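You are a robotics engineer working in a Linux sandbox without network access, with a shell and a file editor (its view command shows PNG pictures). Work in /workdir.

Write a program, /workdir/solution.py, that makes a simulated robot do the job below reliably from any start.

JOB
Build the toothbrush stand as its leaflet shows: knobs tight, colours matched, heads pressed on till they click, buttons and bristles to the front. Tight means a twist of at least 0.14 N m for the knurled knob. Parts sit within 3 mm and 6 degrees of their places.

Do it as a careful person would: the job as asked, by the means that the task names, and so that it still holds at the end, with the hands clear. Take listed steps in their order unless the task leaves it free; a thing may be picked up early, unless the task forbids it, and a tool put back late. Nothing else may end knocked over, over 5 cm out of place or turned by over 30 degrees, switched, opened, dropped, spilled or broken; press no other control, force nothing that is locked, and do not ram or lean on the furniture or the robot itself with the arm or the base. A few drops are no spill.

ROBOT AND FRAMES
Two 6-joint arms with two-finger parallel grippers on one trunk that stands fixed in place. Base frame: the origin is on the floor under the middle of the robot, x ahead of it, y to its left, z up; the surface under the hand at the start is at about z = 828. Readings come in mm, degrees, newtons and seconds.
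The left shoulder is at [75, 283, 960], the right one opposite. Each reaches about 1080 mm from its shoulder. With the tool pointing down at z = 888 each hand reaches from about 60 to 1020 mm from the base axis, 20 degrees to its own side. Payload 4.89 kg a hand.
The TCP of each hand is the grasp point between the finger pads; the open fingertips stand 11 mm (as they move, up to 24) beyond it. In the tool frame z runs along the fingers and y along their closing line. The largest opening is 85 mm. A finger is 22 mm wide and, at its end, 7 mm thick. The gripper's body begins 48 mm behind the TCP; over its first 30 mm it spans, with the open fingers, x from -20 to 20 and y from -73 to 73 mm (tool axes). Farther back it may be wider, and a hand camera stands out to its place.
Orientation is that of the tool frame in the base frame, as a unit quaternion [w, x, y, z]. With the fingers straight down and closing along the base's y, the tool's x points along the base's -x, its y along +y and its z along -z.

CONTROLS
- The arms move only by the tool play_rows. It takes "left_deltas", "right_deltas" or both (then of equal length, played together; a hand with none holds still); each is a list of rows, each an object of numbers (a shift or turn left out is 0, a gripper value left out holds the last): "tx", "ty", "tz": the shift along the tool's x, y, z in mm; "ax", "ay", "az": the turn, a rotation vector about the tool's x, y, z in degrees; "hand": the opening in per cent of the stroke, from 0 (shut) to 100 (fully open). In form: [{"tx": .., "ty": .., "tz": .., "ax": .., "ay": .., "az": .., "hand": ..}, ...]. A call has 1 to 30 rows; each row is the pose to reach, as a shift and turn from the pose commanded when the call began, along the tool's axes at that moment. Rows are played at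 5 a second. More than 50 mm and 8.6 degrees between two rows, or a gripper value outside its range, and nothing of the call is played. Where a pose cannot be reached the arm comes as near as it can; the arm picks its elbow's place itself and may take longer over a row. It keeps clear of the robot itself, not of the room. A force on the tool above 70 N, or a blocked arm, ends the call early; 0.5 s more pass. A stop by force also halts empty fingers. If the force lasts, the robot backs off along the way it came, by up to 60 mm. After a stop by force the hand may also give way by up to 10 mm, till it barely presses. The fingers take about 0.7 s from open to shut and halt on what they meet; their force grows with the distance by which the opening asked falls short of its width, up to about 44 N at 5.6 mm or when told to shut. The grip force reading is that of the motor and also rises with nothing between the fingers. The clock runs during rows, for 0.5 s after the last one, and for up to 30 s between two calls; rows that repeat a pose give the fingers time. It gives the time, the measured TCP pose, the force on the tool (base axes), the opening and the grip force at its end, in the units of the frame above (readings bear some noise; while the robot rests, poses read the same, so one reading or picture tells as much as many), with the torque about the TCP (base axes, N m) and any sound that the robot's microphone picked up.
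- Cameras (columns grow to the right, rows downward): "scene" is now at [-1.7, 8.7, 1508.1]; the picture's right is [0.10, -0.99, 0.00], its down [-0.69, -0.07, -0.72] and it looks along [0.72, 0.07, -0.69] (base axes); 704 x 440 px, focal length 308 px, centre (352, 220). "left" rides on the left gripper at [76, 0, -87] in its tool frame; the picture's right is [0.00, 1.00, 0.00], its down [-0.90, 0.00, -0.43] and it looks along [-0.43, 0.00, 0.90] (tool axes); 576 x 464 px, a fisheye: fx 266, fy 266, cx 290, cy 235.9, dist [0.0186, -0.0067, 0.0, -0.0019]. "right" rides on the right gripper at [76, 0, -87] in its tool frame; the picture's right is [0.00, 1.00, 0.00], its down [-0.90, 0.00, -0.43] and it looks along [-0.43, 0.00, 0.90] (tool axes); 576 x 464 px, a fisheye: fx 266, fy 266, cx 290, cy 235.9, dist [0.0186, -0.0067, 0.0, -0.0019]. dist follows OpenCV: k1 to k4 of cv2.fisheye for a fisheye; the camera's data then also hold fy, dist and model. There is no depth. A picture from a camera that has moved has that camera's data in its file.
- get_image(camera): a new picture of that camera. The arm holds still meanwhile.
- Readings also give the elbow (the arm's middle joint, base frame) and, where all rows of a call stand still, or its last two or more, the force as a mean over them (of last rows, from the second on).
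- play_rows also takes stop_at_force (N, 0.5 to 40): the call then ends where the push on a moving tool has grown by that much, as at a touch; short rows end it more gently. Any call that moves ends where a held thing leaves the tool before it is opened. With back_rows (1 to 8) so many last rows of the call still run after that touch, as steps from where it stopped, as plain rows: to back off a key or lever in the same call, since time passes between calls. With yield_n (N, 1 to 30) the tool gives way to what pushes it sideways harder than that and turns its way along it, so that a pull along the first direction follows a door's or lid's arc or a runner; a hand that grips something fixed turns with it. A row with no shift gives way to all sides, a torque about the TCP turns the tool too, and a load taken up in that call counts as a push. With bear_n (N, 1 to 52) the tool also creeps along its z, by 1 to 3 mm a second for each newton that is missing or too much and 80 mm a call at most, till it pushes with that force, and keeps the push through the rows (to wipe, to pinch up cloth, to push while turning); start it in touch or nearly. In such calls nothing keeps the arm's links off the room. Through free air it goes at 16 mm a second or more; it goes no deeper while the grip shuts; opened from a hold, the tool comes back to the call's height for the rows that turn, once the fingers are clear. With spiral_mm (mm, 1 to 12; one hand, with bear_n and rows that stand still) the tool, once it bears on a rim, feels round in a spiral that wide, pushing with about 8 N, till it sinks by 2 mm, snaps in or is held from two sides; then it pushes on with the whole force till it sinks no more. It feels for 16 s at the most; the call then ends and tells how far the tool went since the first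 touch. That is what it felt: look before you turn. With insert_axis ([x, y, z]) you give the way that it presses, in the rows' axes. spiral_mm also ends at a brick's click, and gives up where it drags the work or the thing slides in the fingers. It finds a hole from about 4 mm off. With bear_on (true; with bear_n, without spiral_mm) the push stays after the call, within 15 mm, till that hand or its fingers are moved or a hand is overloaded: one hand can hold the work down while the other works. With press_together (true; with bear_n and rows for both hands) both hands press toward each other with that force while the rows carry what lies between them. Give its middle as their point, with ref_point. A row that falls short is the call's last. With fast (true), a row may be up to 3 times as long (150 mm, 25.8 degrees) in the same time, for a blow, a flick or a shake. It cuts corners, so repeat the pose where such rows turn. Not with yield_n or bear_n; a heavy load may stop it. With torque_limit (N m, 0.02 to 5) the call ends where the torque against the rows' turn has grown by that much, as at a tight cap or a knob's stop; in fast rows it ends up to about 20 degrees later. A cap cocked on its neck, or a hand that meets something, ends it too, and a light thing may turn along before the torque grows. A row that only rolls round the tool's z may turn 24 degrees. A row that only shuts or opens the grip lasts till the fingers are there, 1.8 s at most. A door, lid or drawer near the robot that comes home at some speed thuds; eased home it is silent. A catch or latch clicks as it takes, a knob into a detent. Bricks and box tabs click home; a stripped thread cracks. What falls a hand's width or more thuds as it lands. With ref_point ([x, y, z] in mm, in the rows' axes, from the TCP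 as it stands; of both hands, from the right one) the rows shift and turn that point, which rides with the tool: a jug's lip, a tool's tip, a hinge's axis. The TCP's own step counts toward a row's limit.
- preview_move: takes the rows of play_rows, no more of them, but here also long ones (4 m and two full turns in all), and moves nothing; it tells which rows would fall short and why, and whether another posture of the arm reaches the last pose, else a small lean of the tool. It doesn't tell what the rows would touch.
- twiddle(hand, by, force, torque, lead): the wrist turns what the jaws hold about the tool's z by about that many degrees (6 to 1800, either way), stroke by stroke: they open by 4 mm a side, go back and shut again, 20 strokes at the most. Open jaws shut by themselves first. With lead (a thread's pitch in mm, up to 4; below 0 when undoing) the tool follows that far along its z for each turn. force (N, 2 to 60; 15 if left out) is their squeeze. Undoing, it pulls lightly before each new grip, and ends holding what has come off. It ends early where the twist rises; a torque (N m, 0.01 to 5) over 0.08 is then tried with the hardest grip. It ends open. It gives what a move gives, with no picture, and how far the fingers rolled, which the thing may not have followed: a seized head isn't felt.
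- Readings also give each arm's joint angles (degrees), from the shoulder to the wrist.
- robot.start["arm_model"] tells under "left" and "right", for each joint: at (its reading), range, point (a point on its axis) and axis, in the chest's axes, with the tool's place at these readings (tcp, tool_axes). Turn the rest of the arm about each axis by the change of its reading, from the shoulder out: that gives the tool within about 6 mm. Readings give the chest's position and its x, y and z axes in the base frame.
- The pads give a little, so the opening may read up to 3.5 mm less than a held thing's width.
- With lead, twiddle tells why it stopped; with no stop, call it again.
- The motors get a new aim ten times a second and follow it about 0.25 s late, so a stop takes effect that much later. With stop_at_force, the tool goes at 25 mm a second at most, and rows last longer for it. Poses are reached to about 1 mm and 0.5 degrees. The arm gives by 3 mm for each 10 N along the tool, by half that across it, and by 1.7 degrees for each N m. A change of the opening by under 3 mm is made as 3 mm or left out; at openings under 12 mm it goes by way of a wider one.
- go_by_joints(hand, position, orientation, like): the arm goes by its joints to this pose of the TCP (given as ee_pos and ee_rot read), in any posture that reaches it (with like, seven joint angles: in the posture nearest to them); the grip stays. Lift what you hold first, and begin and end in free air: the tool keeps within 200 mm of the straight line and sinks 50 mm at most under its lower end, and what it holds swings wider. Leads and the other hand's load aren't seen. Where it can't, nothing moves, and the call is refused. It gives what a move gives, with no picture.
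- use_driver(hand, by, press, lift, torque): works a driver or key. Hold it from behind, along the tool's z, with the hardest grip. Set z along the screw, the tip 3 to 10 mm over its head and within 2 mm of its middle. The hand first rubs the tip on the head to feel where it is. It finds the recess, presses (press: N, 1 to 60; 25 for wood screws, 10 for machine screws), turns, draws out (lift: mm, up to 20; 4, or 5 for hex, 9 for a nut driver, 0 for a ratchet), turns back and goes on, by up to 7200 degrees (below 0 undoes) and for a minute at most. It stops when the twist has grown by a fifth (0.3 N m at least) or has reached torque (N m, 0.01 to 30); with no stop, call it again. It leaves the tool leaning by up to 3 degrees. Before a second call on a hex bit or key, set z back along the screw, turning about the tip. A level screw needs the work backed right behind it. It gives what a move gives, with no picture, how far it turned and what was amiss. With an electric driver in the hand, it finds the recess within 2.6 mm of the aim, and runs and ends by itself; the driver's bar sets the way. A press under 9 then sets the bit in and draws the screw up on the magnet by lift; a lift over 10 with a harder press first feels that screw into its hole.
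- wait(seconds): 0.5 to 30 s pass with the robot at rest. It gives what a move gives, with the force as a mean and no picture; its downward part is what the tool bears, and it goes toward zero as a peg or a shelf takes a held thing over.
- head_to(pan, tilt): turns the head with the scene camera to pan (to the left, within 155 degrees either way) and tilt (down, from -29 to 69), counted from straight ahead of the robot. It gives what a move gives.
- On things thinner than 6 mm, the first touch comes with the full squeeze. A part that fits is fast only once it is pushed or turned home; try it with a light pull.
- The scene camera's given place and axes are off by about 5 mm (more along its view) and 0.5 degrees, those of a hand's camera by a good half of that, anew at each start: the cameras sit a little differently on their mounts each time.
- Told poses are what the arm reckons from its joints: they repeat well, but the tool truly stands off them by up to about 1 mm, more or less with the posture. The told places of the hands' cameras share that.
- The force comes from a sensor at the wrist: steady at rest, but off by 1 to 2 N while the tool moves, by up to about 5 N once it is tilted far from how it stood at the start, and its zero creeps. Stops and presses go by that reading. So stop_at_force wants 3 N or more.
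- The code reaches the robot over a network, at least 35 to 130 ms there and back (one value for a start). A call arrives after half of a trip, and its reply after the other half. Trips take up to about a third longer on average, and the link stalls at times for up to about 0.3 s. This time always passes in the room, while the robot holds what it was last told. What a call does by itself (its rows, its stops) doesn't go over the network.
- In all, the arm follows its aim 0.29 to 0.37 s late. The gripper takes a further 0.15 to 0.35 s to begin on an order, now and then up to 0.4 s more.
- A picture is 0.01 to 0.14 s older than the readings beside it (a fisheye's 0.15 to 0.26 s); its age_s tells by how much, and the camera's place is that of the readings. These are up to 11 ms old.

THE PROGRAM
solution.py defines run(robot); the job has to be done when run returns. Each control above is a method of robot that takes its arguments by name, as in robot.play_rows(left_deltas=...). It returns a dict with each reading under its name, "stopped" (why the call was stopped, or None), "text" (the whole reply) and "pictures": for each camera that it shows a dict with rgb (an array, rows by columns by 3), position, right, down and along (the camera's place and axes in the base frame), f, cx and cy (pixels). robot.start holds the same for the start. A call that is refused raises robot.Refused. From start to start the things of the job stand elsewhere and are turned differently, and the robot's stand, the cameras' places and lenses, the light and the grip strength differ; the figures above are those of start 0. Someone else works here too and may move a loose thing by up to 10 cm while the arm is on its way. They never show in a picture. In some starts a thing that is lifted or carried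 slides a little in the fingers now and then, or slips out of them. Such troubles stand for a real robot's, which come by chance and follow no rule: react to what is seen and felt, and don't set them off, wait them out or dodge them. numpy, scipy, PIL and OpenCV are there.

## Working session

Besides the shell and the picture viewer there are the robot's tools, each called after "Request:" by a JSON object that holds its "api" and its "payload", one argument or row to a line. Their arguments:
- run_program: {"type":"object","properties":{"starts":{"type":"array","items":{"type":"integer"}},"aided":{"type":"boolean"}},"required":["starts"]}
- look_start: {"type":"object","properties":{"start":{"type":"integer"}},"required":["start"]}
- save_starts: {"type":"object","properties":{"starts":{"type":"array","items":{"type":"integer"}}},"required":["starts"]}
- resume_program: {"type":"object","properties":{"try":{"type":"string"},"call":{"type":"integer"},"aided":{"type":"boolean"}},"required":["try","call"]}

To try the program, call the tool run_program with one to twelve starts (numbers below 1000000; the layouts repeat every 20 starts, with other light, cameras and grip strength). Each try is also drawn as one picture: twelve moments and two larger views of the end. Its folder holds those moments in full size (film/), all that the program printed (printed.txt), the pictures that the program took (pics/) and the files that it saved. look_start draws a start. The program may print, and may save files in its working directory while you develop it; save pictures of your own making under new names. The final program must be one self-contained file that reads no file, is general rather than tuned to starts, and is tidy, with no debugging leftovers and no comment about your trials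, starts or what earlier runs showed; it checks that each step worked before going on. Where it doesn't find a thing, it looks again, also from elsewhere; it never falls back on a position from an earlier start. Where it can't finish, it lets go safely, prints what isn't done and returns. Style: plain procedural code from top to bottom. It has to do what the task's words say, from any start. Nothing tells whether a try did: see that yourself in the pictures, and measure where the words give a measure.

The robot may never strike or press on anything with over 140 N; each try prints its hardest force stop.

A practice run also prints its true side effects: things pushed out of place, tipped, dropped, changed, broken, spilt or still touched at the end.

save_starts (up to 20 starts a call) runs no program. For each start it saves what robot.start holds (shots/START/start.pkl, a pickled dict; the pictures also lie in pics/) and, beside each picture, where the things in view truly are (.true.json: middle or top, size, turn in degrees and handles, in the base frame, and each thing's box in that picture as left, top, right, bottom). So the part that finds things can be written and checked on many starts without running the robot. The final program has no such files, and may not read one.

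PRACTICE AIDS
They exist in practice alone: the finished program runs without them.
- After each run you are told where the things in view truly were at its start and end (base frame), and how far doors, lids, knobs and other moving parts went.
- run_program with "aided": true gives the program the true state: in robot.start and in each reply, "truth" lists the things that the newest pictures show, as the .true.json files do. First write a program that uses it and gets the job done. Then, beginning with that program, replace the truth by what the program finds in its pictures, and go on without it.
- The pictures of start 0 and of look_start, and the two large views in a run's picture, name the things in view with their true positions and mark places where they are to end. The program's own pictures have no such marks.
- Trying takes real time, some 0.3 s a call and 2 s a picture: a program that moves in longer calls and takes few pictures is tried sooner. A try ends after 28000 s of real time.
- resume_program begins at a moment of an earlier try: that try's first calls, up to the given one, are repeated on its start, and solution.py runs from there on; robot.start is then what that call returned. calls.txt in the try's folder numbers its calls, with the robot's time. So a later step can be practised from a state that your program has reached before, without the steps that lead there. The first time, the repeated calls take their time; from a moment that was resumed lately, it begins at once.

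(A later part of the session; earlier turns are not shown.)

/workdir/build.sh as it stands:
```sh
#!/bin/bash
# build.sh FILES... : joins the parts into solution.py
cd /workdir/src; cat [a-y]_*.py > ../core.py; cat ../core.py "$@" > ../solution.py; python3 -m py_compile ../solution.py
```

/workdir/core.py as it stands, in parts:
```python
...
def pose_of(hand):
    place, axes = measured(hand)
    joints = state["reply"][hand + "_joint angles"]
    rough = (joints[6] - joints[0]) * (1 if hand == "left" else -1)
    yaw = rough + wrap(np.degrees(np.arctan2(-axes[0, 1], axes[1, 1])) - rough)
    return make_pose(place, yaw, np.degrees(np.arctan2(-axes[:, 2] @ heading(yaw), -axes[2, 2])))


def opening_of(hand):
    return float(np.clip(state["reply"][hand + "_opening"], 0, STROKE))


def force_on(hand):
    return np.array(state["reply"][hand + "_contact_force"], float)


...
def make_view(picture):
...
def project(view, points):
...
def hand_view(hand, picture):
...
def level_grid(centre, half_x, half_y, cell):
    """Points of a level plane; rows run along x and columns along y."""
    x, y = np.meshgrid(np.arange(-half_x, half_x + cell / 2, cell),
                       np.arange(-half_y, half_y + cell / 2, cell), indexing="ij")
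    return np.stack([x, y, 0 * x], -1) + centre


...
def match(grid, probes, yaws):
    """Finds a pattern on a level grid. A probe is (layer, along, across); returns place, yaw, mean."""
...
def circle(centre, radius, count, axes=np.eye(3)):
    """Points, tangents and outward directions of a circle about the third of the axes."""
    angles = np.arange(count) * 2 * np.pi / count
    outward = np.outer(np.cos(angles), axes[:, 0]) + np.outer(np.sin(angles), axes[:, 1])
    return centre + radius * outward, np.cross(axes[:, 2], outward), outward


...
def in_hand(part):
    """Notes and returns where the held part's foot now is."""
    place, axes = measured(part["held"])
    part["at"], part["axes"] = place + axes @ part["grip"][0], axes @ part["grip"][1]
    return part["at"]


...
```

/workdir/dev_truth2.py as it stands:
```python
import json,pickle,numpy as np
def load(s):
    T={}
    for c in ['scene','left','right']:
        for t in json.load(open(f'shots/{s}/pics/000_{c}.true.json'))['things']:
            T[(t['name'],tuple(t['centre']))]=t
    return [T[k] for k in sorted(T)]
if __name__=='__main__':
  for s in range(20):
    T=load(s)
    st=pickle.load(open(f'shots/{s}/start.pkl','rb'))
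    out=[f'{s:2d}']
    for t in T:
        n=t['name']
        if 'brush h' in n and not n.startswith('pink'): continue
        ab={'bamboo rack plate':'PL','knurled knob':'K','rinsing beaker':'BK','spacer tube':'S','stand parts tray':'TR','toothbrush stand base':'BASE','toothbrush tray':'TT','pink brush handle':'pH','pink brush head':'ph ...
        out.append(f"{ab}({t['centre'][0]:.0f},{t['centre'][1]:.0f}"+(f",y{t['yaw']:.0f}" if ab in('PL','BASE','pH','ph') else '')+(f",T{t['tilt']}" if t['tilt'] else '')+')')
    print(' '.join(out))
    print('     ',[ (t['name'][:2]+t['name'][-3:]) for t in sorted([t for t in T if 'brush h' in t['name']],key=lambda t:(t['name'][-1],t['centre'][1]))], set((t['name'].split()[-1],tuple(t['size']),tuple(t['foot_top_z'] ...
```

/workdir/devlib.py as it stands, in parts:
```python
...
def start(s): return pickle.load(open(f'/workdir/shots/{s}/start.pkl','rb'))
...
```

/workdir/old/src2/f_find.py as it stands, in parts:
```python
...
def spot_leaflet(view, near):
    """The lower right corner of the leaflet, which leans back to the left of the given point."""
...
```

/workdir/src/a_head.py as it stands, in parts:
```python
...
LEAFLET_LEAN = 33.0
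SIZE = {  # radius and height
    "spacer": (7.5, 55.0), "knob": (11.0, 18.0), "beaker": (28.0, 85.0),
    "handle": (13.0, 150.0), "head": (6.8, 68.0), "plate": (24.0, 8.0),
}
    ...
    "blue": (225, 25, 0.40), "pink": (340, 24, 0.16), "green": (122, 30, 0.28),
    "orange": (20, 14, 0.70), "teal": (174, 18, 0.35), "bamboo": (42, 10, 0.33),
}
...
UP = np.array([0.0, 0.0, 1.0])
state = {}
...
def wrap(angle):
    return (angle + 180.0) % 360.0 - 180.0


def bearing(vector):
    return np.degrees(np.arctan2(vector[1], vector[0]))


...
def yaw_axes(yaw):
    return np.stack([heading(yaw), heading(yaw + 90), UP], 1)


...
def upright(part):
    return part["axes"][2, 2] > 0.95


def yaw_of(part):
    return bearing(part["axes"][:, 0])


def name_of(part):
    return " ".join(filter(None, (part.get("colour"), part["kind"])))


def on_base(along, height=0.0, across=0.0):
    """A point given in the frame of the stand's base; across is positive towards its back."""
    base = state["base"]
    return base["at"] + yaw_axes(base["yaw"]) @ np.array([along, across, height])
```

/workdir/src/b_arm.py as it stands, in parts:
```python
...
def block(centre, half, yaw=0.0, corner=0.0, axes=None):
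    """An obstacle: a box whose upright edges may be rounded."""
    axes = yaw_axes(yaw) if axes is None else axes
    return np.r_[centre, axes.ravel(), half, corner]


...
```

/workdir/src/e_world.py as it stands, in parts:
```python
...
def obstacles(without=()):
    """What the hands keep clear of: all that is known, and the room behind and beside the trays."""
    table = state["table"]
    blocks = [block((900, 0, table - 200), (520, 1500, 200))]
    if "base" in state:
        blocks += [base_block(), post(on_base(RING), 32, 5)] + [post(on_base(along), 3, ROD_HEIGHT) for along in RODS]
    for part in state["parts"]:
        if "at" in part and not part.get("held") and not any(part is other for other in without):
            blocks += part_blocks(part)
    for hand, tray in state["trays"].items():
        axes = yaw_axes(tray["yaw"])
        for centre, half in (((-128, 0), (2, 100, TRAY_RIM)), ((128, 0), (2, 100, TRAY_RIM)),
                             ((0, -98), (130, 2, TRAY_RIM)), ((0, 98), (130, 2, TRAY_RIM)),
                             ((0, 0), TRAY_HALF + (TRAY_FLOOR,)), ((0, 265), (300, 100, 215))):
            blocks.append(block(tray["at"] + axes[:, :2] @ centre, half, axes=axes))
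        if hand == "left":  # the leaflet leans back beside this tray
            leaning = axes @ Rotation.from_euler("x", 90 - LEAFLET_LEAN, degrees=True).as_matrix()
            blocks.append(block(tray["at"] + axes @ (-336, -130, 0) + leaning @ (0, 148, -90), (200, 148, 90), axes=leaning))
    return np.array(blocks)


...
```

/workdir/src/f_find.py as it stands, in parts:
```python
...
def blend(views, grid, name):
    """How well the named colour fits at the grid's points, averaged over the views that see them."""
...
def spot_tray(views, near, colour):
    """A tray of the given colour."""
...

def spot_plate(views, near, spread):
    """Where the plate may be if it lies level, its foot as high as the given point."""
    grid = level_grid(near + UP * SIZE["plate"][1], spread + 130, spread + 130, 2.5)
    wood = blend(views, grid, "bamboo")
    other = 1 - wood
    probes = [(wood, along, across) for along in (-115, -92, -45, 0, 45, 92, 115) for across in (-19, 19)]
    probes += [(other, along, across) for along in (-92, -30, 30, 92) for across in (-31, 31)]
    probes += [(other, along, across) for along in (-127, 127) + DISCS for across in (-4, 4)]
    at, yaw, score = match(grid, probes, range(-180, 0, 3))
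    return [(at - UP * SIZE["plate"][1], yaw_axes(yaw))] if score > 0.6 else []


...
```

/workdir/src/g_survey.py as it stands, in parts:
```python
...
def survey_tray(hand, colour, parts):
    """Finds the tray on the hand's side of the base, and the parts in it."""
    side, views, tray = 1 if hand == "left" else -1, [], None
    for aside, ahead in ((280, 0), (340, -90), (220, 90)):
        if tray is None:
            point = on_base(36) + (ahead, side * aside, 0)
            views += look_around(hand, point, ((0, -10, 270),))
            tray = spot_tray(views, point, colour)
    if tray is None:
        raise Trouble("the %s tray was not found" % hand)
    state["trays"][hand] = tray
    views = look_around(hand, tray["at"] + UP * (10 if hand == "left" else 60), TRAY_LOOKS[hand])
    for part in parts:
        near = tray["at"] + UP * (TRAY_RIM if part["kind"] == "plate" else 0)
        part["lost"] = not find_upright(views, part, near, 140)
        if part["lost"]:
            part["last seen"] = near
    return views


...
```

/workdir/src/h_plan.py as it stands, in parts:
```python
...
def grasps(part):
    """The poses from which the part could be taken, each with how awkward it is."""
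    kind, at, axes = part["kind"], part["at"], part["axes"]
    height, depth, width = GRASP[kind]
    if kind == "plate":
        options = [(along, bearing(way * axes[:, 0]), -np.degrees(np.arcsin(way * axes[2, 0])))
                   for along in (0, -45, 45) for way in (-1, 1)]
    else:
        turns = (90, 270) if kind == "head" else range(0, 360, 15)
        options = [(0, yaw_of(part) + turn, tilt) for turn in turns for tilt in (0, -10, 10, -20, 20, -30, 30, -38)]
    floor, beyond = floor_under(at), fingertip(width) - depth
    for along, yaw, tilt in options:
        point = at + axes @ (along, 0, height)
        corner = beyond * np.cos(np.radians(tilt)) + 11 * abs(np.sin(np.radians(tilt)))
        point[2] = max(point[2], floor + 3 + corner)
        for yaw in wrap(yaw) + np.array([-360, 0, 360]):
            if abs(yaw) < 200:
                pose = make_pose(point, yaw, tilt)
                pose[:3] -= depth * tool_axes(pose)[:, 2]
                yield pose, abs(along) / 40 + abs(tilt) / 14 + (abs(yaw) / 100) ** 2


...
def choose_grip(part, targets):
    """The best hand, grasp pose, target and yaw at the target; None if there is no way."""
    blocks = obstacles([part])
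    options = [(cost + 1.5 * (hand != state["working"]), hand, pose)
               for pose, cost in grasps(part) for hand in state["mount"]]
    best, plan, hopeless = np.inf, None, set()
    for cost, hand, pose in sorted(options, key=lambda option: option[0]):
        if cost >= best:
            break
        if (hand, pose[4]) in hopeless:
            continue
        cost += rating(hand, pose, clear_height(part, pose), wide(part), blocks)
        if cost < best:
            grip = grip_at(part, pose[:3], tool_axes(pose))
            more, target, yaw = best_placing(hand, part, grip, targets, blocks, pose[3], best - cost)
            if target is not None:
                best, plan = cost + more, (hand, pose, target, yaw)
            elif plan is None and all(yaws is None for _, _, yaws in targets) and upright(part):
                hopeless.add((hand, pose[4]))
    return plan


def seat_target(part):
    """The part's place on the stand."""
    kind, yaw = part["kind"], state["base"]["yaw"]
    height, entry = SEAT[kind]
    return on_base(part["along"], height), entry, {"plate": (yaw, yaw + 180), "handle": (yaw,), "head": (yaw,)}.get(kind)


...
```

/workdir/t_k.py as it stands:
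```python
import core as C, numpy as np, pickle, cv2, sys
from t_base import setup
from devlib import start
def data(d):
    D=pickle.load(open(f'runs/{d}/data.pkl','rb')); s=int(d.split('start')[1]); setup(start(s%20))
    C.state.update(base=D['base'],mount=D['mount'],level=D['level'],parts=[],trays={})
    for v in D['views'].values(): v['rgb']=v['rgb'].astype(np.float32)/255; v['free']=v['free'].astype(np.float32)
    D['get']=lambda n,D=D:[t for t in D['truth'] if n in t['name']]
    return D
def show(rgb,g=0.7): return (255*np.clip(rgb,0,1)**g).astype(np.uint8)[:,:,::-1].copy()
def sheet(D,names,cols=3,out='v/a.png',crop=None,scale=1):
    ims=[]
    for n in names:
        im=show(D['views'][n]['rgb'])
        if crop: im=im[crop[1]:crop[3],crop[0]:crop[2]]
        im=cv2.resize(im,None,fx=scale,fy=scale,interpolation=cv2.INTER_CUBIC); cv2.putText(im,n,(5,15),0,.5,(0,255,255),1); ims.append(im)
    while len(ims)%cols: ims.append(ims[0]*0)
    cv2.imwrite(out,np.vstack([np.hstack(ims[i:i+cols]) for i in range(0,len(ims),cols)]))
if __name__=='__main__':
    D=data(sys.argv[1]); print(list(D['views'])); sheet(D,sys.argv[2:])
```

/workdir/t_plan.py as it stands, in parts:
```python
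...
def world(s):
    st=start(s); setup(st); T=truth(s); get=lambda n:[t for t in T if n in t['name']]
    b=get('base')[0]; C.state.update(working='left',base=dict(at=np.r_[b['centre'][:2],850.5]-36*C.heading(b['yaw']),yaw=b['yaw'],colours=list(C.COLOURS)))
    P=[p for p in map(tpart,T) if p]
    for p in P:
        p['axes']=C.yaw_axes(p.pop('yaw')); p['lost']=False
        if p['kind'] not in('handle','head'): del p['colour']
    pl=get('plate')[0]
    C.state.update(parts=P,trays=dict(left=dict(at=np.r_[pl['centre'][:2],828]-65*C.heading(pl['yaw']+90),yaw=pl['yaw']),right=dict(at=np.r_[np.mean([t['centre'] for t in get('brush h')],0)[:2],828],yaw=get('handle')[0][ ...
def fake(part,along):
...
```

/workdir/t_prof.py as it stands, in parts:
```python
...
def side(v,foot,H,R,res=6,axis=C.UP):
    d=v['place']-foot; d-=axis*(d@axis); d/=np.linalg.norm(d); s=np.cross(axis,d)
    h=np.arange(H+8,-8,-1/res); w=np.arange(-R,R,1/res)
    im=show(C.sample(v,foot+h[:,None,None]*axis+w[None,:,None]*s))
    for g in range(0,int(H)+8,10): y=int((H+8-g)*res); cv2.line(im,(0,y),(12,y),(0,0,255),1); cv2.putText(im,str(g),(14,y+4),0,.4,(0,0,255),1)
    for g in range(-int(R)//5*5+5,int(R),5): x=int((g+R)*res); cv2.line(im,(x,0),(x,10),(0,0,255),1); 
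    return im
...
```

```bash
cd /workdir && python3 - <<'E'
s=open('src/f_find.py').read()
s=s.replace('''def spot_plate(''','''def spot_leaflet(views, tray):
    """The lower right corner of the leaflet, which leans back beside the tray; if unseen, the nearest it can be."""
    nearest = tray["at"] + yaw_axes(tray["yaw"]) @ (-140, -125, 0)
    probes = []
    for height in (5, 30, 55, 80, 105):
        grid = level_grid(nearest + (60, 70, height), 150, 170, 2.5)
        white = blend(views, grid, "white")
        other, back = 1 - white, height * np.tan(np.radians(LEAFLET_LEAN))
        probes += [(white, -5, back), (white, -9, back), (other, 6, back), (other, 12, back)]
        if height == 5:
            wood = blend(views, grid, "wood")
            probes += [(layer, -along, across) for along in (10, 30, 50, 70) for layer, across in ((white, back), (wood, -12))]
    at, yaw, score = match(grid, probes, range(-104, -75, 2))
    return {"at": at * (1, 1, 0) + UP * state["table"], "yaw": yaw} if score > 0.65 else {"at": nearest, "yaw": tray["yaw"]}


def spot_plate(''')
open('src/f_find.py','w').write(s)
s=open('src/a_head.py').read()
s=s.replace('''"bamboo": (42, 10, 0.33),''','''"bamboo": (42, 10, 0.33), "wood": (25, 10, 0.22),''')
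open('src/a_head.py','w').write(s)
E
./build.sh z_none.py; cat > t_leaf.py <<'E'
from t_k import *
ims=[]
_m=C.match
def m(*a):
    r=_m(*a); print(round(r[2],2),end=' '); return r
C.match=m
for d in ['006_start4','007_start8','007_start12','007_start17','007_start18']:
    D=data(d); V=D['views']; vs=[V[n] for n in('La','Lb','Lc','Ld')]
    tray=C.spot_tray(vs[:1],C.on_base(36)+[0,280,0],'black'); L=C.spot_leaflet(vs,tray); print(((L['at']-tray['at'])@C.yaw_axes(tray['yaw'])).round(),L['yaw'],tray['yaw'])
    v=vs[1]; im=show(v['rgb']); A=C.yaw_axes(L['yaw'])
    for p in [(-a,0,0) for a in range(0,200,10)]+[(0,h*np.tan(np.radians(33)),h) for h in range(0,250,10)]: cv2.circle(im,tuple(C.project(v,L['at']+A@p).astype(int)),1,(0,0,255),-1)
    ims.append(im[:330,300:])
cv2.imwrite('v/a.png',np.hstack(ims))
E
python3 t_leaf.py
```

```text
0.84 0.79 [-225. -115.    0.] -80.0 -92.0
0.93 0.77 [-209. -105.    0.] -92.0 -86.0
0.86 0.9 [-203.  -87.    0.] -84.0 -94.0
0.85 0.84 [-188. -126.    0.] -84.0 -100.0
0.89 0.8 [-191. -115.    0.] -88.0 -96.0
```

View /workdir/v/a.png

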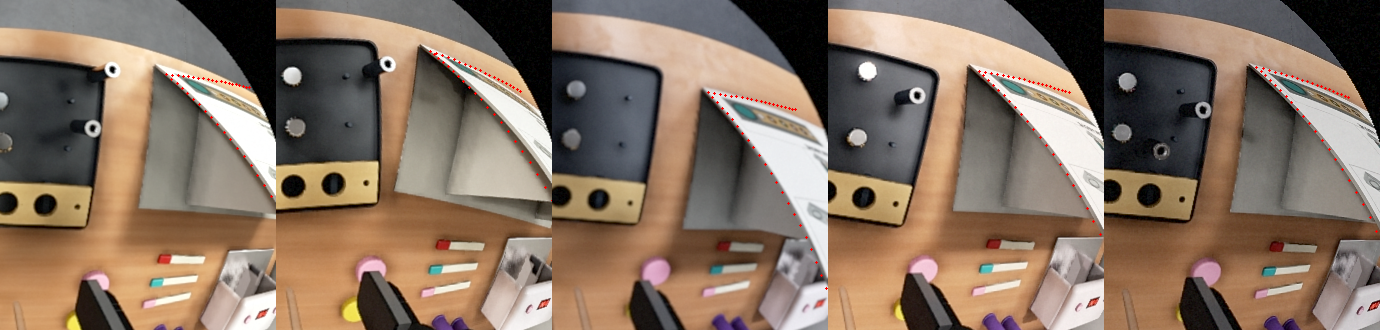

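```bash
cd /workdir && python3 - <<'E'
s=open('src/f_find.py').read()
a=s.index('def spot_leaflet'); b=s.index('def spot_plate')
s=s[:a]+'''def room_beside(views, tray):
    """How far from the tray's middle the bare counter reaches on the leaflet's side."""
    grid = level_grid(np.array([-200.0, 0, 0]), 54, 70, 2.0)[::-1]
    bare = blend(views, tray["at"] + grid @ yaw_axes(tray["yaw"]).T, "wood").mean(1)
    return -grid[np.argmax(np.r_[bare[:-1] < 0.7, True]), 0, 0] - 8


'''+s[b:]
open('src/f_find.py','w').write(s)
s=open('src/e_world.py').read()
s=s.replace('''        if hand == "left":  # the leaflet leans back beside this tray''','''        if "room" in tray:  # the leaflet leans back beside this tray''')
s=s.replace('''axes @ (-336, -130, 0) + leaning''','''axes @ (-200 - tray["room"], -130, 0) + leaning''')
s=s.replace('''            blocks.append(block(tray["at"] + axes @ (-200 - tray["room"], -130, 0) + leaning @ (0, 148, -90), (200, 148, 90), axes=leaning))''','''            middle = tray["at"] + axes @ (-200 - tray["room"], -130, 0) + leaning @ (0, 148, -90)
            blocks.append(block(middle, (200, 148, 90), axes=leaning))''')
open('src/e_world.py','w').write(s)
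s=open('src/g_survey.py').read()
s=s.replace('''    state["trays"][hand] = tray
    views''','''    state["trays"][hand] = tray
    if hand == "left":
        tray["room"] = room_beside(views, tray)
    views''').replace('''            part["last seen"] = near
    return views
''','''            part["last seen"] = near
''')
open('src/g_survey.py','w').write(s)
s=open('t_plan.py').read()
s=s.replace("yaw=pl['yaw']),right","yaw=pl['yaw'],room=160),right")
open('t_plan.py','w').write(s)
E
./build.sh z_none.py; cat > t_leaf.py <<'E'
from t_k import *
for d in ['006_start4','007_start8','007_start12','007_start17','007_start18']:
    D=data(d); V=D['views']
    tray=C.spot_tray([V['La']],C.on_base(36)+[0,280,0],'black'); print([C.room_beside([V[n]],tray) for n in('La','Lb','Lc')])
E
python3 t_leaf.py; python3 t_plan.py 0 2 4 8 10 13 16 18 19
```

```text
[np.float64(200.0), np.float64(198.0), np.float64(198.0)]
[np.float64(158.0), np.float64(158.0), np.float64(158.0)]
[np.float64(190.0), np.float64(188.0), np.float64(190.0)]
[np.float64(182.0), np.float64(180.0), np.float64(180.0)]
[np.float64(178.0), np.float64(176.0), np.float64(178.0)]
0 sp:l-70>-30/10 sp:l-33>-30 pl:l86>94 kn:l-4>0 kn:l-4>0 ha:r-28>-26 ha:r-58>-56 ha:r-58>-56 ha:r-58>-56 he:r2>4/-10 he:r2>4 he:r2>4 he:r2>4 be:r13>75/-20 
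2 sp:l46>30/-20 sp:l28>15/-10 pl:l-88>-88 kn:l2>0 kn:l62>30 ha:r58>62/-20 ha:r58>62/-10 ha:r73>77/-10 ha:r-62>-58 he:r-2>2/-20 he:r-2>2/-20 he:r-2>2/-10 he:r-2>2/-10 be:r28>60/-30 
4 sp:l28>15/-10 sp:l33>-30/-20 pl:l88>30*,r30>83 kn:l5>0/-10 kn:l-27>-30/-20 ha:r62>53/-20 ha:r77>68/-20 ha:r77>68/-10 ha:r62>53 he:r2>-7/-30 he:r2>-7/-20 he:r2>-7/-10 he:r2>-7/-10 be:r22>60/-20 
8 sp:l-77>-30 sp:l-13>-15 pl:l-85>-87 kn:l5>0 kn:l5>0 ha:r24>33 ha:r54>63 ha:r54>63 ha:r54>63 he:r-6>3 he:r-6>3 he:r-6>3 he:r-6>3 be:r-59>-60/10 
10 sp:l56>30/-20 sp:l0>0 pl:l90>90 kn:l0>0 kn:l0>0 ha:r40>45/-10 ha:r70>75/-10 ha:r55>60 ha:r55>60 he:r-5>0/-20 he:r-5>0/-10 he:r-5>0 he:r-5>0 be:l25>60 
13 sp:l7>0 sp:l-20>-15 pl:l-90>-86 kn:l0>0 kn:l0>0 ha:l-4>4/-38 ha:l-79>-71/-10 ha:r56>64/-10 ha:r71>79/-10 he:l-4>4 he:l-4>4/-20 he:l-4>4 he:l-4>4/-10 be:l18>75 
16 sp:l44>30/-20 sp:l30>30 pl:l-92>-87 kn:l13>15 kn:l-17>-15 ha:r45>48/-10 ha:r-60>-57 ha:r-60>-57 ha:r-60>-57 he:r0>3/-20 he:r0>3/-10 he:r0>3 he:r0>3 be:r28>60/-20 
18 sp:l31>30/-10 sp:l-17>-30/-10 pl:l-95>-80 kn:l-5>0 kn:l-20>-30/-10 ha:r102>-65 ha:r72>-95 ha:r87>-80 ha:r87>-80 he:r-3>190 he:l-3>-170 he:r-183>10 he:r-3>0*,r180>10 be:r-20>-60 
19 sp:l0>0 sp:l4>0 pl:l-86>-89 kn:l64>30/10 kn:l-11>-15 ha:r57>61/-20 ha:r72>76/-20 ha:r72>76/-10 ha:r57>61 he:r-3>1/-30 he:r-3>1/-20 he:r-3>1/-20 he:r-3>1/-10 be:l31>60 
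```

```bash
cd /workdir && python3 - <<'E'
s=open('src/h_plan.py').read()
s=s.replace('''        options = [(along, bearing(way * axes[:, 0]), -np.degrees(np.arcsin(way * axes[2, 0])))
                   for along in (0, -45, 45) for way in (-1, 1)]''','''        options = [(along, bearing(way * axes[:, 0]), tilt - np.degrees(np.arcsin(way * axes[2, 0])))
                   for along in (0, -45, 45, -70, 70) for way in (-1, 1) for tilt in (0, -10, 10)]''')
s=s.replace("abs(along) / 40 + abs(tilt) / 14 + (abs(yaw) / 100) ** 2","abs(along) / 40 + abs(tilt) / 15 + (tilt / 30) ** 2 + (yaw / 100) ** 2")
s=s.replace("(abs(yaw) / 100) ** 2","(yaw / 100) ** 2")
s=s.replace("cost + 1.5 * (hand","cost + 0.8 * (hand")
s=s.replace('''            elif plan is None and all(yaws is None for _, _, yaws in targets) and upright(part):''','''            elif plan is None and part["kind"] in ("spacer", "knob", "beaker") and upright(part):''')
open('src/h_plan.py','w').write(s)
E
cat > src/dev.txt <<'E'


import pickle,inspect,time as _time
OUT=open('out.txt','w'); KEPT=[]; FITS=[]
def say(*a): print(f"{state['reply']['time']:6.1f}",*a,file=OUT); OUT.flush()
def r1(x,n=1): return np.round(np.asarray(x,float),n).tolist()
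def dump(): pickle.dump(dict(views=KEPT,truth=state['robot'].start.get('truth'),mount=state['mount'],trays=state['trays'],table=state['table']),open('data.pkl','wb'))
def look(camera):
    r=state["robot"].get_image(camera=camera); picture=r["pictures"][camera]; state['LT']=r.get('truth')
    v=make_view(picture) if camera == "scene" else hand_view(camera, picture)
    k={a:b for a,b in v.items() if a not in('rgb','free')}
    k.update(png=cv2.imencode('.png',picture['rgb'],[cv2.IMWRITE_PNG_COMPRESSION,1])[1],free=np.packbits(v['free']>0),truth=r.get('truth'),hand=camera,time=state['reply']['time'],
             tag='/'.join(f.function for f in inspect.stack(0)[1:3]),part=state.get('DEVPART'),parts=pickle.loads(pickle.dumps(state['parts'])),base=dict(state.get('base',{})))
    KEPT.append(k); return v
def true_of(part):
    c=[t for t in (state.get('LT') or []) if part['kind'] in t['name'] and part.get('colour','') in t['name'] and 'tray' not in t['name']]
    if not c or 'at' not in part: return ''
    mid=part['at']+part['axes'][:,2]*SIZE[part['kind']][1]/2
    t=min(c,key=lambda t:np.linalg.norm(t['centre']-mid))
    return f"err {r1(mid-t['centre'])} yaw {wrap(yaw_of(part)-t['yaw']):.1f} lean {np.degrees(np.arccos(min(1,part['axes'][2,2]))):.1f}/{t['tilt']}"
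def fits():
    s=' '.join(f'{a:.2f}({b})' for a,b in FITS); FITS.clear(); return s
def hook(name,after):
    f=globals()[name]
    def g(*a,**k):
        try: r=f(*a,**k)
        except Trouble as e: say('  !',name,e,fits()); raise
        after(r,*a,**k); return r
    globals()[name]=g
def status(h): return f"{r1(pose_of(h))} F={r1(force_on(h))} op={opening_of(h):.1f}"
def _call(r,name,**k):
    extra=[l for l in r['text'].split('\n') if l and not any(l.startswith(p) for p in('time','left_','right_','chest','head ','truth','left joints allow','right joints allow'))]
    extra=[l for l in extra if 'changed by as much as was asked' not in l]
    if extra: say('    >',name,extra)
    if name=='twiddle': say('    twiddled',status(k['hand']),r[k['hand']+'_ft_torque'])
hook('call',_call)
hook('fit_outline',lambda r,*a,**k:FITS.append((r[2],r[3])))
hook('fit_mount',lambda r,h,v:(FITS.clear(),say('mount',h,r,r1(state['mount'][h],2),r1(state['base']['at']),round(state['base']['yaw'],2))))
hook('spot_tray',lambda r,*a:say('tray',r and (r1(r['at']),r['yaw'])))
hook('find_upright',lambda r,v,p,*a:say(' find',name_of(p),r,r1(p.get('at',0)),true_of(p),fits(),f'v{len(KEPT)-1}'))
hook('measure_grip',lambda r,v,p:say(' grip',r,r1(p['grip'][0]),true_of(p),fits(),f'v{len(KEPT)-1}'))
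hook('follow_stand',lambda r,*a:say(' stand',r,r1(state['base']['at']),round(state['base']['yaw'],2),fits()))
hook('check_seated',lambda r,v,p:say(' seated',name_of(p),r1(p['at']-seat_target(p)[0]),true_of(p),fits(),f'v{len(KEPT)-1}'))
hook('choose_grip',lambda r,p,t:say(' plan',r and (r[0],r1(r[1],0),round(r[3]),r1(r[2][0],0))))
hook('poise',lambda r,p,f,*a:say(' poise miss',r1(f-in_hand(p)),status(p['held'])))
hook('feel_down',lambda r,p,l,f:say(' down',f,'N left',round(r,1),status(p['held'])))
hook('take',lambda r,h,p,q:say(' took',r,status(h)))
hook('roll',lambda r,h,by,**k:k and say('  roll',round(by),status(h),r[h+'_ft_torque']))
hook('press_head',lambda r,p:say(' pressed',status(p['held'])))
hook('travel',lambda r,*a,**k:None)
_install=install
def install(part,along):
    state['DEVPART']=[p is part for p in state['parts']].index(True); say('INSTALL',name_of(part),along,f'cpu {_time.process_time():.0f}'); _install(part,along)
_recover=recover
def recover(part): say('RECOVER',status(state['working'])); _recover(part)
_run=run
def run(robot):
    try: _run(robot); say('END')
    finally: dump()
E
./build.sh dev.txt && python3 t_plan.py 4 13 18
```

```text
4 sp:l28>15/-10 sp:l33>-30/-20 pl:l88>83/10 kn:l5>0 kn:l-27>-30/-20 ha:r62>53/-20 ha:r77>68/-20 ha:r77>68/-10 ha:r62>53 he:r2>-7/-30 he:r2>-7/-20 he:r2>-7/-10 he:r2>-7/-10 be:r22>60/-20 
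13 sp:l7>0 sp:l-20>-15 pl:l-90>-86 kn:l0>0 kn:l0>0 ha:r56>64/-20 ha:r71>79/-20 ha:r56>64/-10 ha:r71>79/-10 he:l-4>4 he:l-4>4/-20 he:l-4>4 he:l-4>4/-10 be:l18>75 
18 sp:l31>30/-10 sp:l-17>-30/-10 pl:l-95>-80 kn:l-5>0 kn:l-20>-30/-10 ha:r102>-65 ha:r72>-95 ha:r87>-80 ha:r87>-80 he:r-3>190 he:l-3>-170 he:r-183>10 he:r-3>0*,r180>10 be:r-20>-60 
```

Request:
{"api": "run_program", "payload": {
  "starts": [0,12,17,4],
  "aided": true
}}

```text
start 0: the program ran to its end; ended at 215 s after 124 calls; force stops 0; side effects: none; picture: runs/011_start0/film.png
truly, at the start (base frame, mm): toothbrush stand base middle [659.0, 78.0, 876.0], turned -86.0 degrees; spacer tube middle [650.0, 508.0, 859.0], turned -160.0 degrees; spacer tube middle [627.0, 396.0, 859.0], turned 177.0 degrees; bamboo rack plate middle [743.0, 390.0, 850.0], turned -94.0 degrees; rinsing beaker middle [632.0, 307.0, 874.0], turned 148.0 degrees; blue brush handle middle [699.0, -291.0, 907.0], turned -88.0 degrees; pink brush handle middle [694.0, -168.0, 907.0], turned -88.0 degrees; green brush handle middle [702.0, -353.0, 907.0], turned -88.0 degrees; orange brush handle middle [696.0, -229.0, 907.0], turned -88.0 degrees; knurled knob middle [625.0, 428.0, 841.0], turned -94.0 degrees; knurled knob middle [680.0, 424.0, 841.0], turned -94.0 degrees; blue brush head middle [599.0, -234.0, 866.0], turned -88.0 degrees; pink brush head middle [605.0, -357.0, 866.0], turned -88.0 degrees; green brush head middle [597.0, -172.0, 866.0], turned -88.0 degrees; orange brush head middle [602.0, -296.0, 866.0], turned -88.0 degrees; stand parts tray middle [678.0, 394.0, 837.0], turned -94.0 degrees
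truly, at the end (base frame, mm): toothbrush stand base middle [659.0, 78.0, 876.0], turned -86.0 degrees; spacer tube middle [650.0, 508.0, 859.0], turned -160.0 degrees; spacer tube middle [627.0, 396.0, 859.0], turned 177.0 degrees; bamboo rack plate middle [743.0, 390.0, 850.0], turned -94.0 degrees; rinsing beaker middle [632.0, 307.0, 874.0], turned 148.0 degrees; blue brush handle middle [699.0, -291.0, 907.0], turned -88.0 degrees; pink brush handle middle [694.0, -168.0, 907.0], turned -88.0 degrees; green brush handle middle [702.0, -353.0, 907.0], turned -88.0 degrees; orange brush handle middle [696.0, -229.0, 907.0], turned -88.0 degrees; knurled knob middle [625.0, 428.0, 841.0], turned -94.0 degrees; knurled knob middle [680.0, 424.0, 841.0], turned -94.0 degrees; blue brush head middle [599.0, -234.0, 866.0], turned -88.0 degrees; pink brush head middle [605.0, -357.0, 866.0], turned -88.0 degrees; green brush head middle [597.0, -172.0, 866.0], turned -88.0 degrees; orange brush head middle [602.0, -296.0, 866.0], turned -88.0 degrees; stand parts tray middle [678.0, 394.0, 837.0], turned -94.0 degrees
Trying again: the spacer is not where it was
Trying again: the spacer is not where it was
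Trying again: the spacer is not where it was
Trying again: the spacer is not where it was
Trying again: the spacer is not where it was
Trying again: the spacer is not where it was
Trying again: the spacer is not where it was
Trying again: the spacer is not where it was
Not done: the spacer could not be put in its place

start 12: the program ran to its end; ended at 92 s after 58 calls; force stops 0; side effects: none; picture: runs/011_start12/film.png
truly, at the start (base frame, mm): toothbrush stand base middle [643.0, 29.0, 876.0], turned -84.0 degrees; spacer tube middle [599.0, 324.0, 859.0], turned 39.0 degrees; spacer tube middle [625.0, 285.0, 859.0], turned 123.0 degrees; bamboo rack plate middle [685.0, 343.0, 850.0], turned -94.0 degrees; rinsing beaker middle [555.0, 261.0, 874.0], turned 151.0 degrees; blue brush handle middle [671.0, -329.0, 907.0], turned -90.0 degrees; pink brush handle middle [671.0, -205.0, 907.0], turned -90.0 degrees; green brush handle middle [670.0, -391.0, 907.0], turned -90.0 degrees; orange brush handle middle [671.0, -267.0, 907.0], turned -90.0 degrees; knurled knob middle [568.0, 382.0, 841.0], turned -94.0 degrees; knurled knob middle [623.0, 378.0, 841.0], turned -94.0 degrees; blue brush head middle [574.0, -266.0, 866.0], turned -90.0 degrees; pink brush head middle [574.0, -390.0, 866.0], turned -90.0 degrees; green brush head middle [574.0, -204.0, 866.0], turned -90.0 degrees; orange brush head middle [574.0, -328.0, 866.0], turned -90.0 degrees; toothbrush tray middle [621.0, -298.0, 841.0], turned -90.0 degrees
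truly, at the end (base frame, mm): toothbrush stand base middle [643.0, 29.0, 876.0], turned -84.0 degrees; spacer tube middle [599.0, 324.0, 859.0], turned 39.0 degrees; spacer tube middle [625.0, 285.0, 859.0], turned 123.0 degrees; bamboo rack plate middle [685.0, 343.0, 850.0], turned -94.0 degrees; rinsing beaker middle [555.0, 261.0, 874.0], turned 151.0 degrees; blue brush handle middle [671.0, -329.0, 907.0], turned -90.0 degrees; pink brush handle middle [671.0, -205.0, 907.0], turned -90.0 degrees; green brush handle middle [670.0, -391.0, 907.0], turned -90.0 degrees; orange brush handle middle [671.0, -267.0, 907.0], turned -90.0 degrees; knurled knob middle [568.0, 382.0, 841.0], turned -94.0 degrees; knurled knob middle [623.0, 378.0, 841.0], turned -94.0 degrees; blue brush head middle [574.0, -266.0, 866.0], turned -90.0 degrees; pink brush head middle [574.0, -390.0, 866.0], turned -90.0 degrees; green brush head middle [574.0, -204.0, 866.0], turned -90.0 degrees; orange brush head middle [574.0, -328.0, 866.0], turned -90.0 degrees; reading glasses middle [810.0, 100.0, 849.0], turned -78.0 degrees
Not done: the base could not be measured

start 17: the program ran to its end; ended at 508 s after 278 calls; force stops 0; side effects: none; picture: runs/011_start17/film.png
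truly, at the start (base frame, mm): toothbrush stand base middle [656.0, 17.0, 876.0], turned 128.0 degrees; spacer tube middle [626.0, 454.0, 859.0], turned -99.0 degrees; spacer tube middle [668.0, 351.0, 859.0], turned 86.0 degrees; bamboo rack plate middle [731.0, 346.0, 850.0], turned -99.0 degrees; rinsing beaker middle [594.0, 311.0, 874.0], turned -132.0 degrees; blue brush handle middle [721.0, -332.0, 907.0], turned -84.0 degrees; pink brush handle middle [709.0, -209.0, 907.0], turned -84.0 degrees; green brush handle middle [727.0, -394.0, 907.0], turned -84.0 degrees; orange brush handle middle [715.0, -271.0, 907.0], turned -84.0 degrees; knurled knob middle [600.0, 412.0, 841.0], turned -157.0 degrees; knurled knob middle [674.0, 404.0, 841.0], turned 110.0 degrees; blue brush head middle [618.0, -280.0, 866.0], turned -84.0 degrees; pink brush head middle [631.0, -403.0, 866.0], turned -84.0 degrees; green brush head middle [612.0, -218.0, 866.0], turned -84.0 degrees; orange brush head middle [624.0, -342.0, 866.0], turned -84.0 degrees; stand parts tray middle [666.0, 356.0, 837.0], turned -99.0 degrees
truly, at the end (base frame, mm): toothbrush stand base middle [657.0, 15.0, 876.0], turned 127.0 degrees; spacer tube middle [614.0, 71.0, 877.0], turned -91.0 degrees; spacer tube middle [743.0, -98.0, 877.0], turned 90.0 degrees; bamboo rack plate middle [679.0, -14.0, 909.0], turned -53.0 degrees; rinsing beaker middle [594.0, 311.0, 874.0], turned -132.0 degrees; blue brush handle middle [721.0, -332.0, 907.0], turned -84.0 degrees; pink brush handle middle [709.0, -209.0, 907.0], turned -84.0 degrees; green brush handle middle [727.0, -394.0, 907.0], turned -84.0 degrees; orange brush handle middle [715.0, -271.0, 907.0], turned -84.0 degrees;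 knurled knob middle [555.0, -42.0, 837.0], turned -150.0 degrees; knurled knob middle [614.0, 71.0, 922.0], turned 98.0 degrees; blue brush head middle [618.0, -280.0, 866.0], turned -84.0 degrees; pink brush head middle [631.0, -403.0, 866.0], turned -84.0 degrees; green brush head middle [612.0, -218.0, 866.0], turned -84.0 degrees; orange brush head middle [624.0, -342.0, 866.0], turned -84.0 degrees; toothbrush tray middle [668.0, -306.0, 841.0], turned -84.0 degrees
Trying again: there is no room to turn the knob
Trying again: there is no room to turn the knob
Trying again: there is no room to turn the knob
Trying again: there is no room to turn the knob
Trying again: there is no room to turn the knob
Trying again: there is no room to turn the knob
Trying again: there is no room to turn the knob
Trying again: there is no room to turn the knob
Not done: the knob could not be put in its place

start 4: the program ran to its end; ended at 1085 s after 606 calls; force stops 0; side effects: none; picture: runs/011_start4/film.png
truly, at the start (base frame, mm): toothbrush stand base middle [840.0, -65.0, 876.0], turned -97.0 degrees; spacer tube middle [723.0, 373.0, 859.0], turned 148.0 degrees; spacer tube middle [784.0, 355.0, 859.0], turned -117.0 degrees; bamboo rack plate middle [873.0, 252.0, 850.0], turned -92.0 degrees; rinsing beaker middle [781.0, 157.0, 874.0], turned -8.0 degrees; blue brush handle middle [871.0, -433.0, 907.0], turned -88.0 degrees; pink brush handle middle [868.0, -309.0, 907.0], turned -88.0 degrees; green brush handle middle [873.0, -495.0, 907.0], turned -88.0 degrees; orange brush handle middle [869.0, -371.0, 907.0], turned -88.0 degrees; knurled knob middle [760.0, 266.0, 841.0], turned -27.0 degrees; knurled knob middle [806.0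, 270.0, 841.0], turned 80.0 degrees; blue brush head middle [773.0, -374.0, 866.0], turned -88.0 degrees; pink brush head middle [776.0, -498.0, 866.0], turned -88.0 degrees; green brush head middle [771.0, -312.0, 866.0], turned -88.0 degrees; orange brush head middle [774.0, -436.0, 866.0], turned -88.0 degrees; stand parts tray middle [808.0, 254.0, 837.0], turned -92.0 degrees
truly, at the end (base frame, mm): toothbrush stand base middle [840.0, -67.0, 876.0], turned -97.0 degrees; spacer tube middle [857.0, 74.0, 877.0], turned 146.0 degrees; spacer tube middle [831.0, -136.0, 877.0], turned -118.0 degrees; bamboo rack plate middle [845.0, -31.0, 909.0], turned -97.0 degrees; rinsing beaker middle [703.0, -10.0, 870.0], turned -10.0 degrees; blue brush handle middle [853.0, 36.0, 925.0], turned -96.0 degrees; pink brush handle middle [848.0, -9.0, 925.0], turned -96.0 degrees; green brush handle middle [843.0, -54.0, 925.0], turned -98.0 degrees; orange brush handle middle [837.0, -98.0, 925.0], turned -96.0 degrees; knurled knob middle [832.0, -136.0, 922.0], turned -27.0 degrees; knurled knob middle [858.0, 74.0, 922.0], turned 81.0 degrees; blue brush head middle [851.0, 36.0, 1014.0], turned -97.0 degrees; pink brush head middle [846.0, -9.0, 1014.0], turned -97.0 degrees; green brush head middle [841.0, -54.0, 1015.0], turned -97.0 degrees; orange brush head middle [835.0, -98.0, 1014.0], turned -97.0 degrees; stand parts tray middle [808.0, 254.0, 837.0], turned -92.0 degrees
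Trying again: the green handle does not go into its place
Trying again: the stand is not where it was
Trying again: the stand is not where it was
Trying again: the stand is not where it was
Trying again: the stand is not where it was
Trying again: the stand is not where it was
Trying again: the stand is not where it was
Trying again: the stand is not where it was
Trying again: the stand is not where it was
Not done: the beaker could not be put in its place
```

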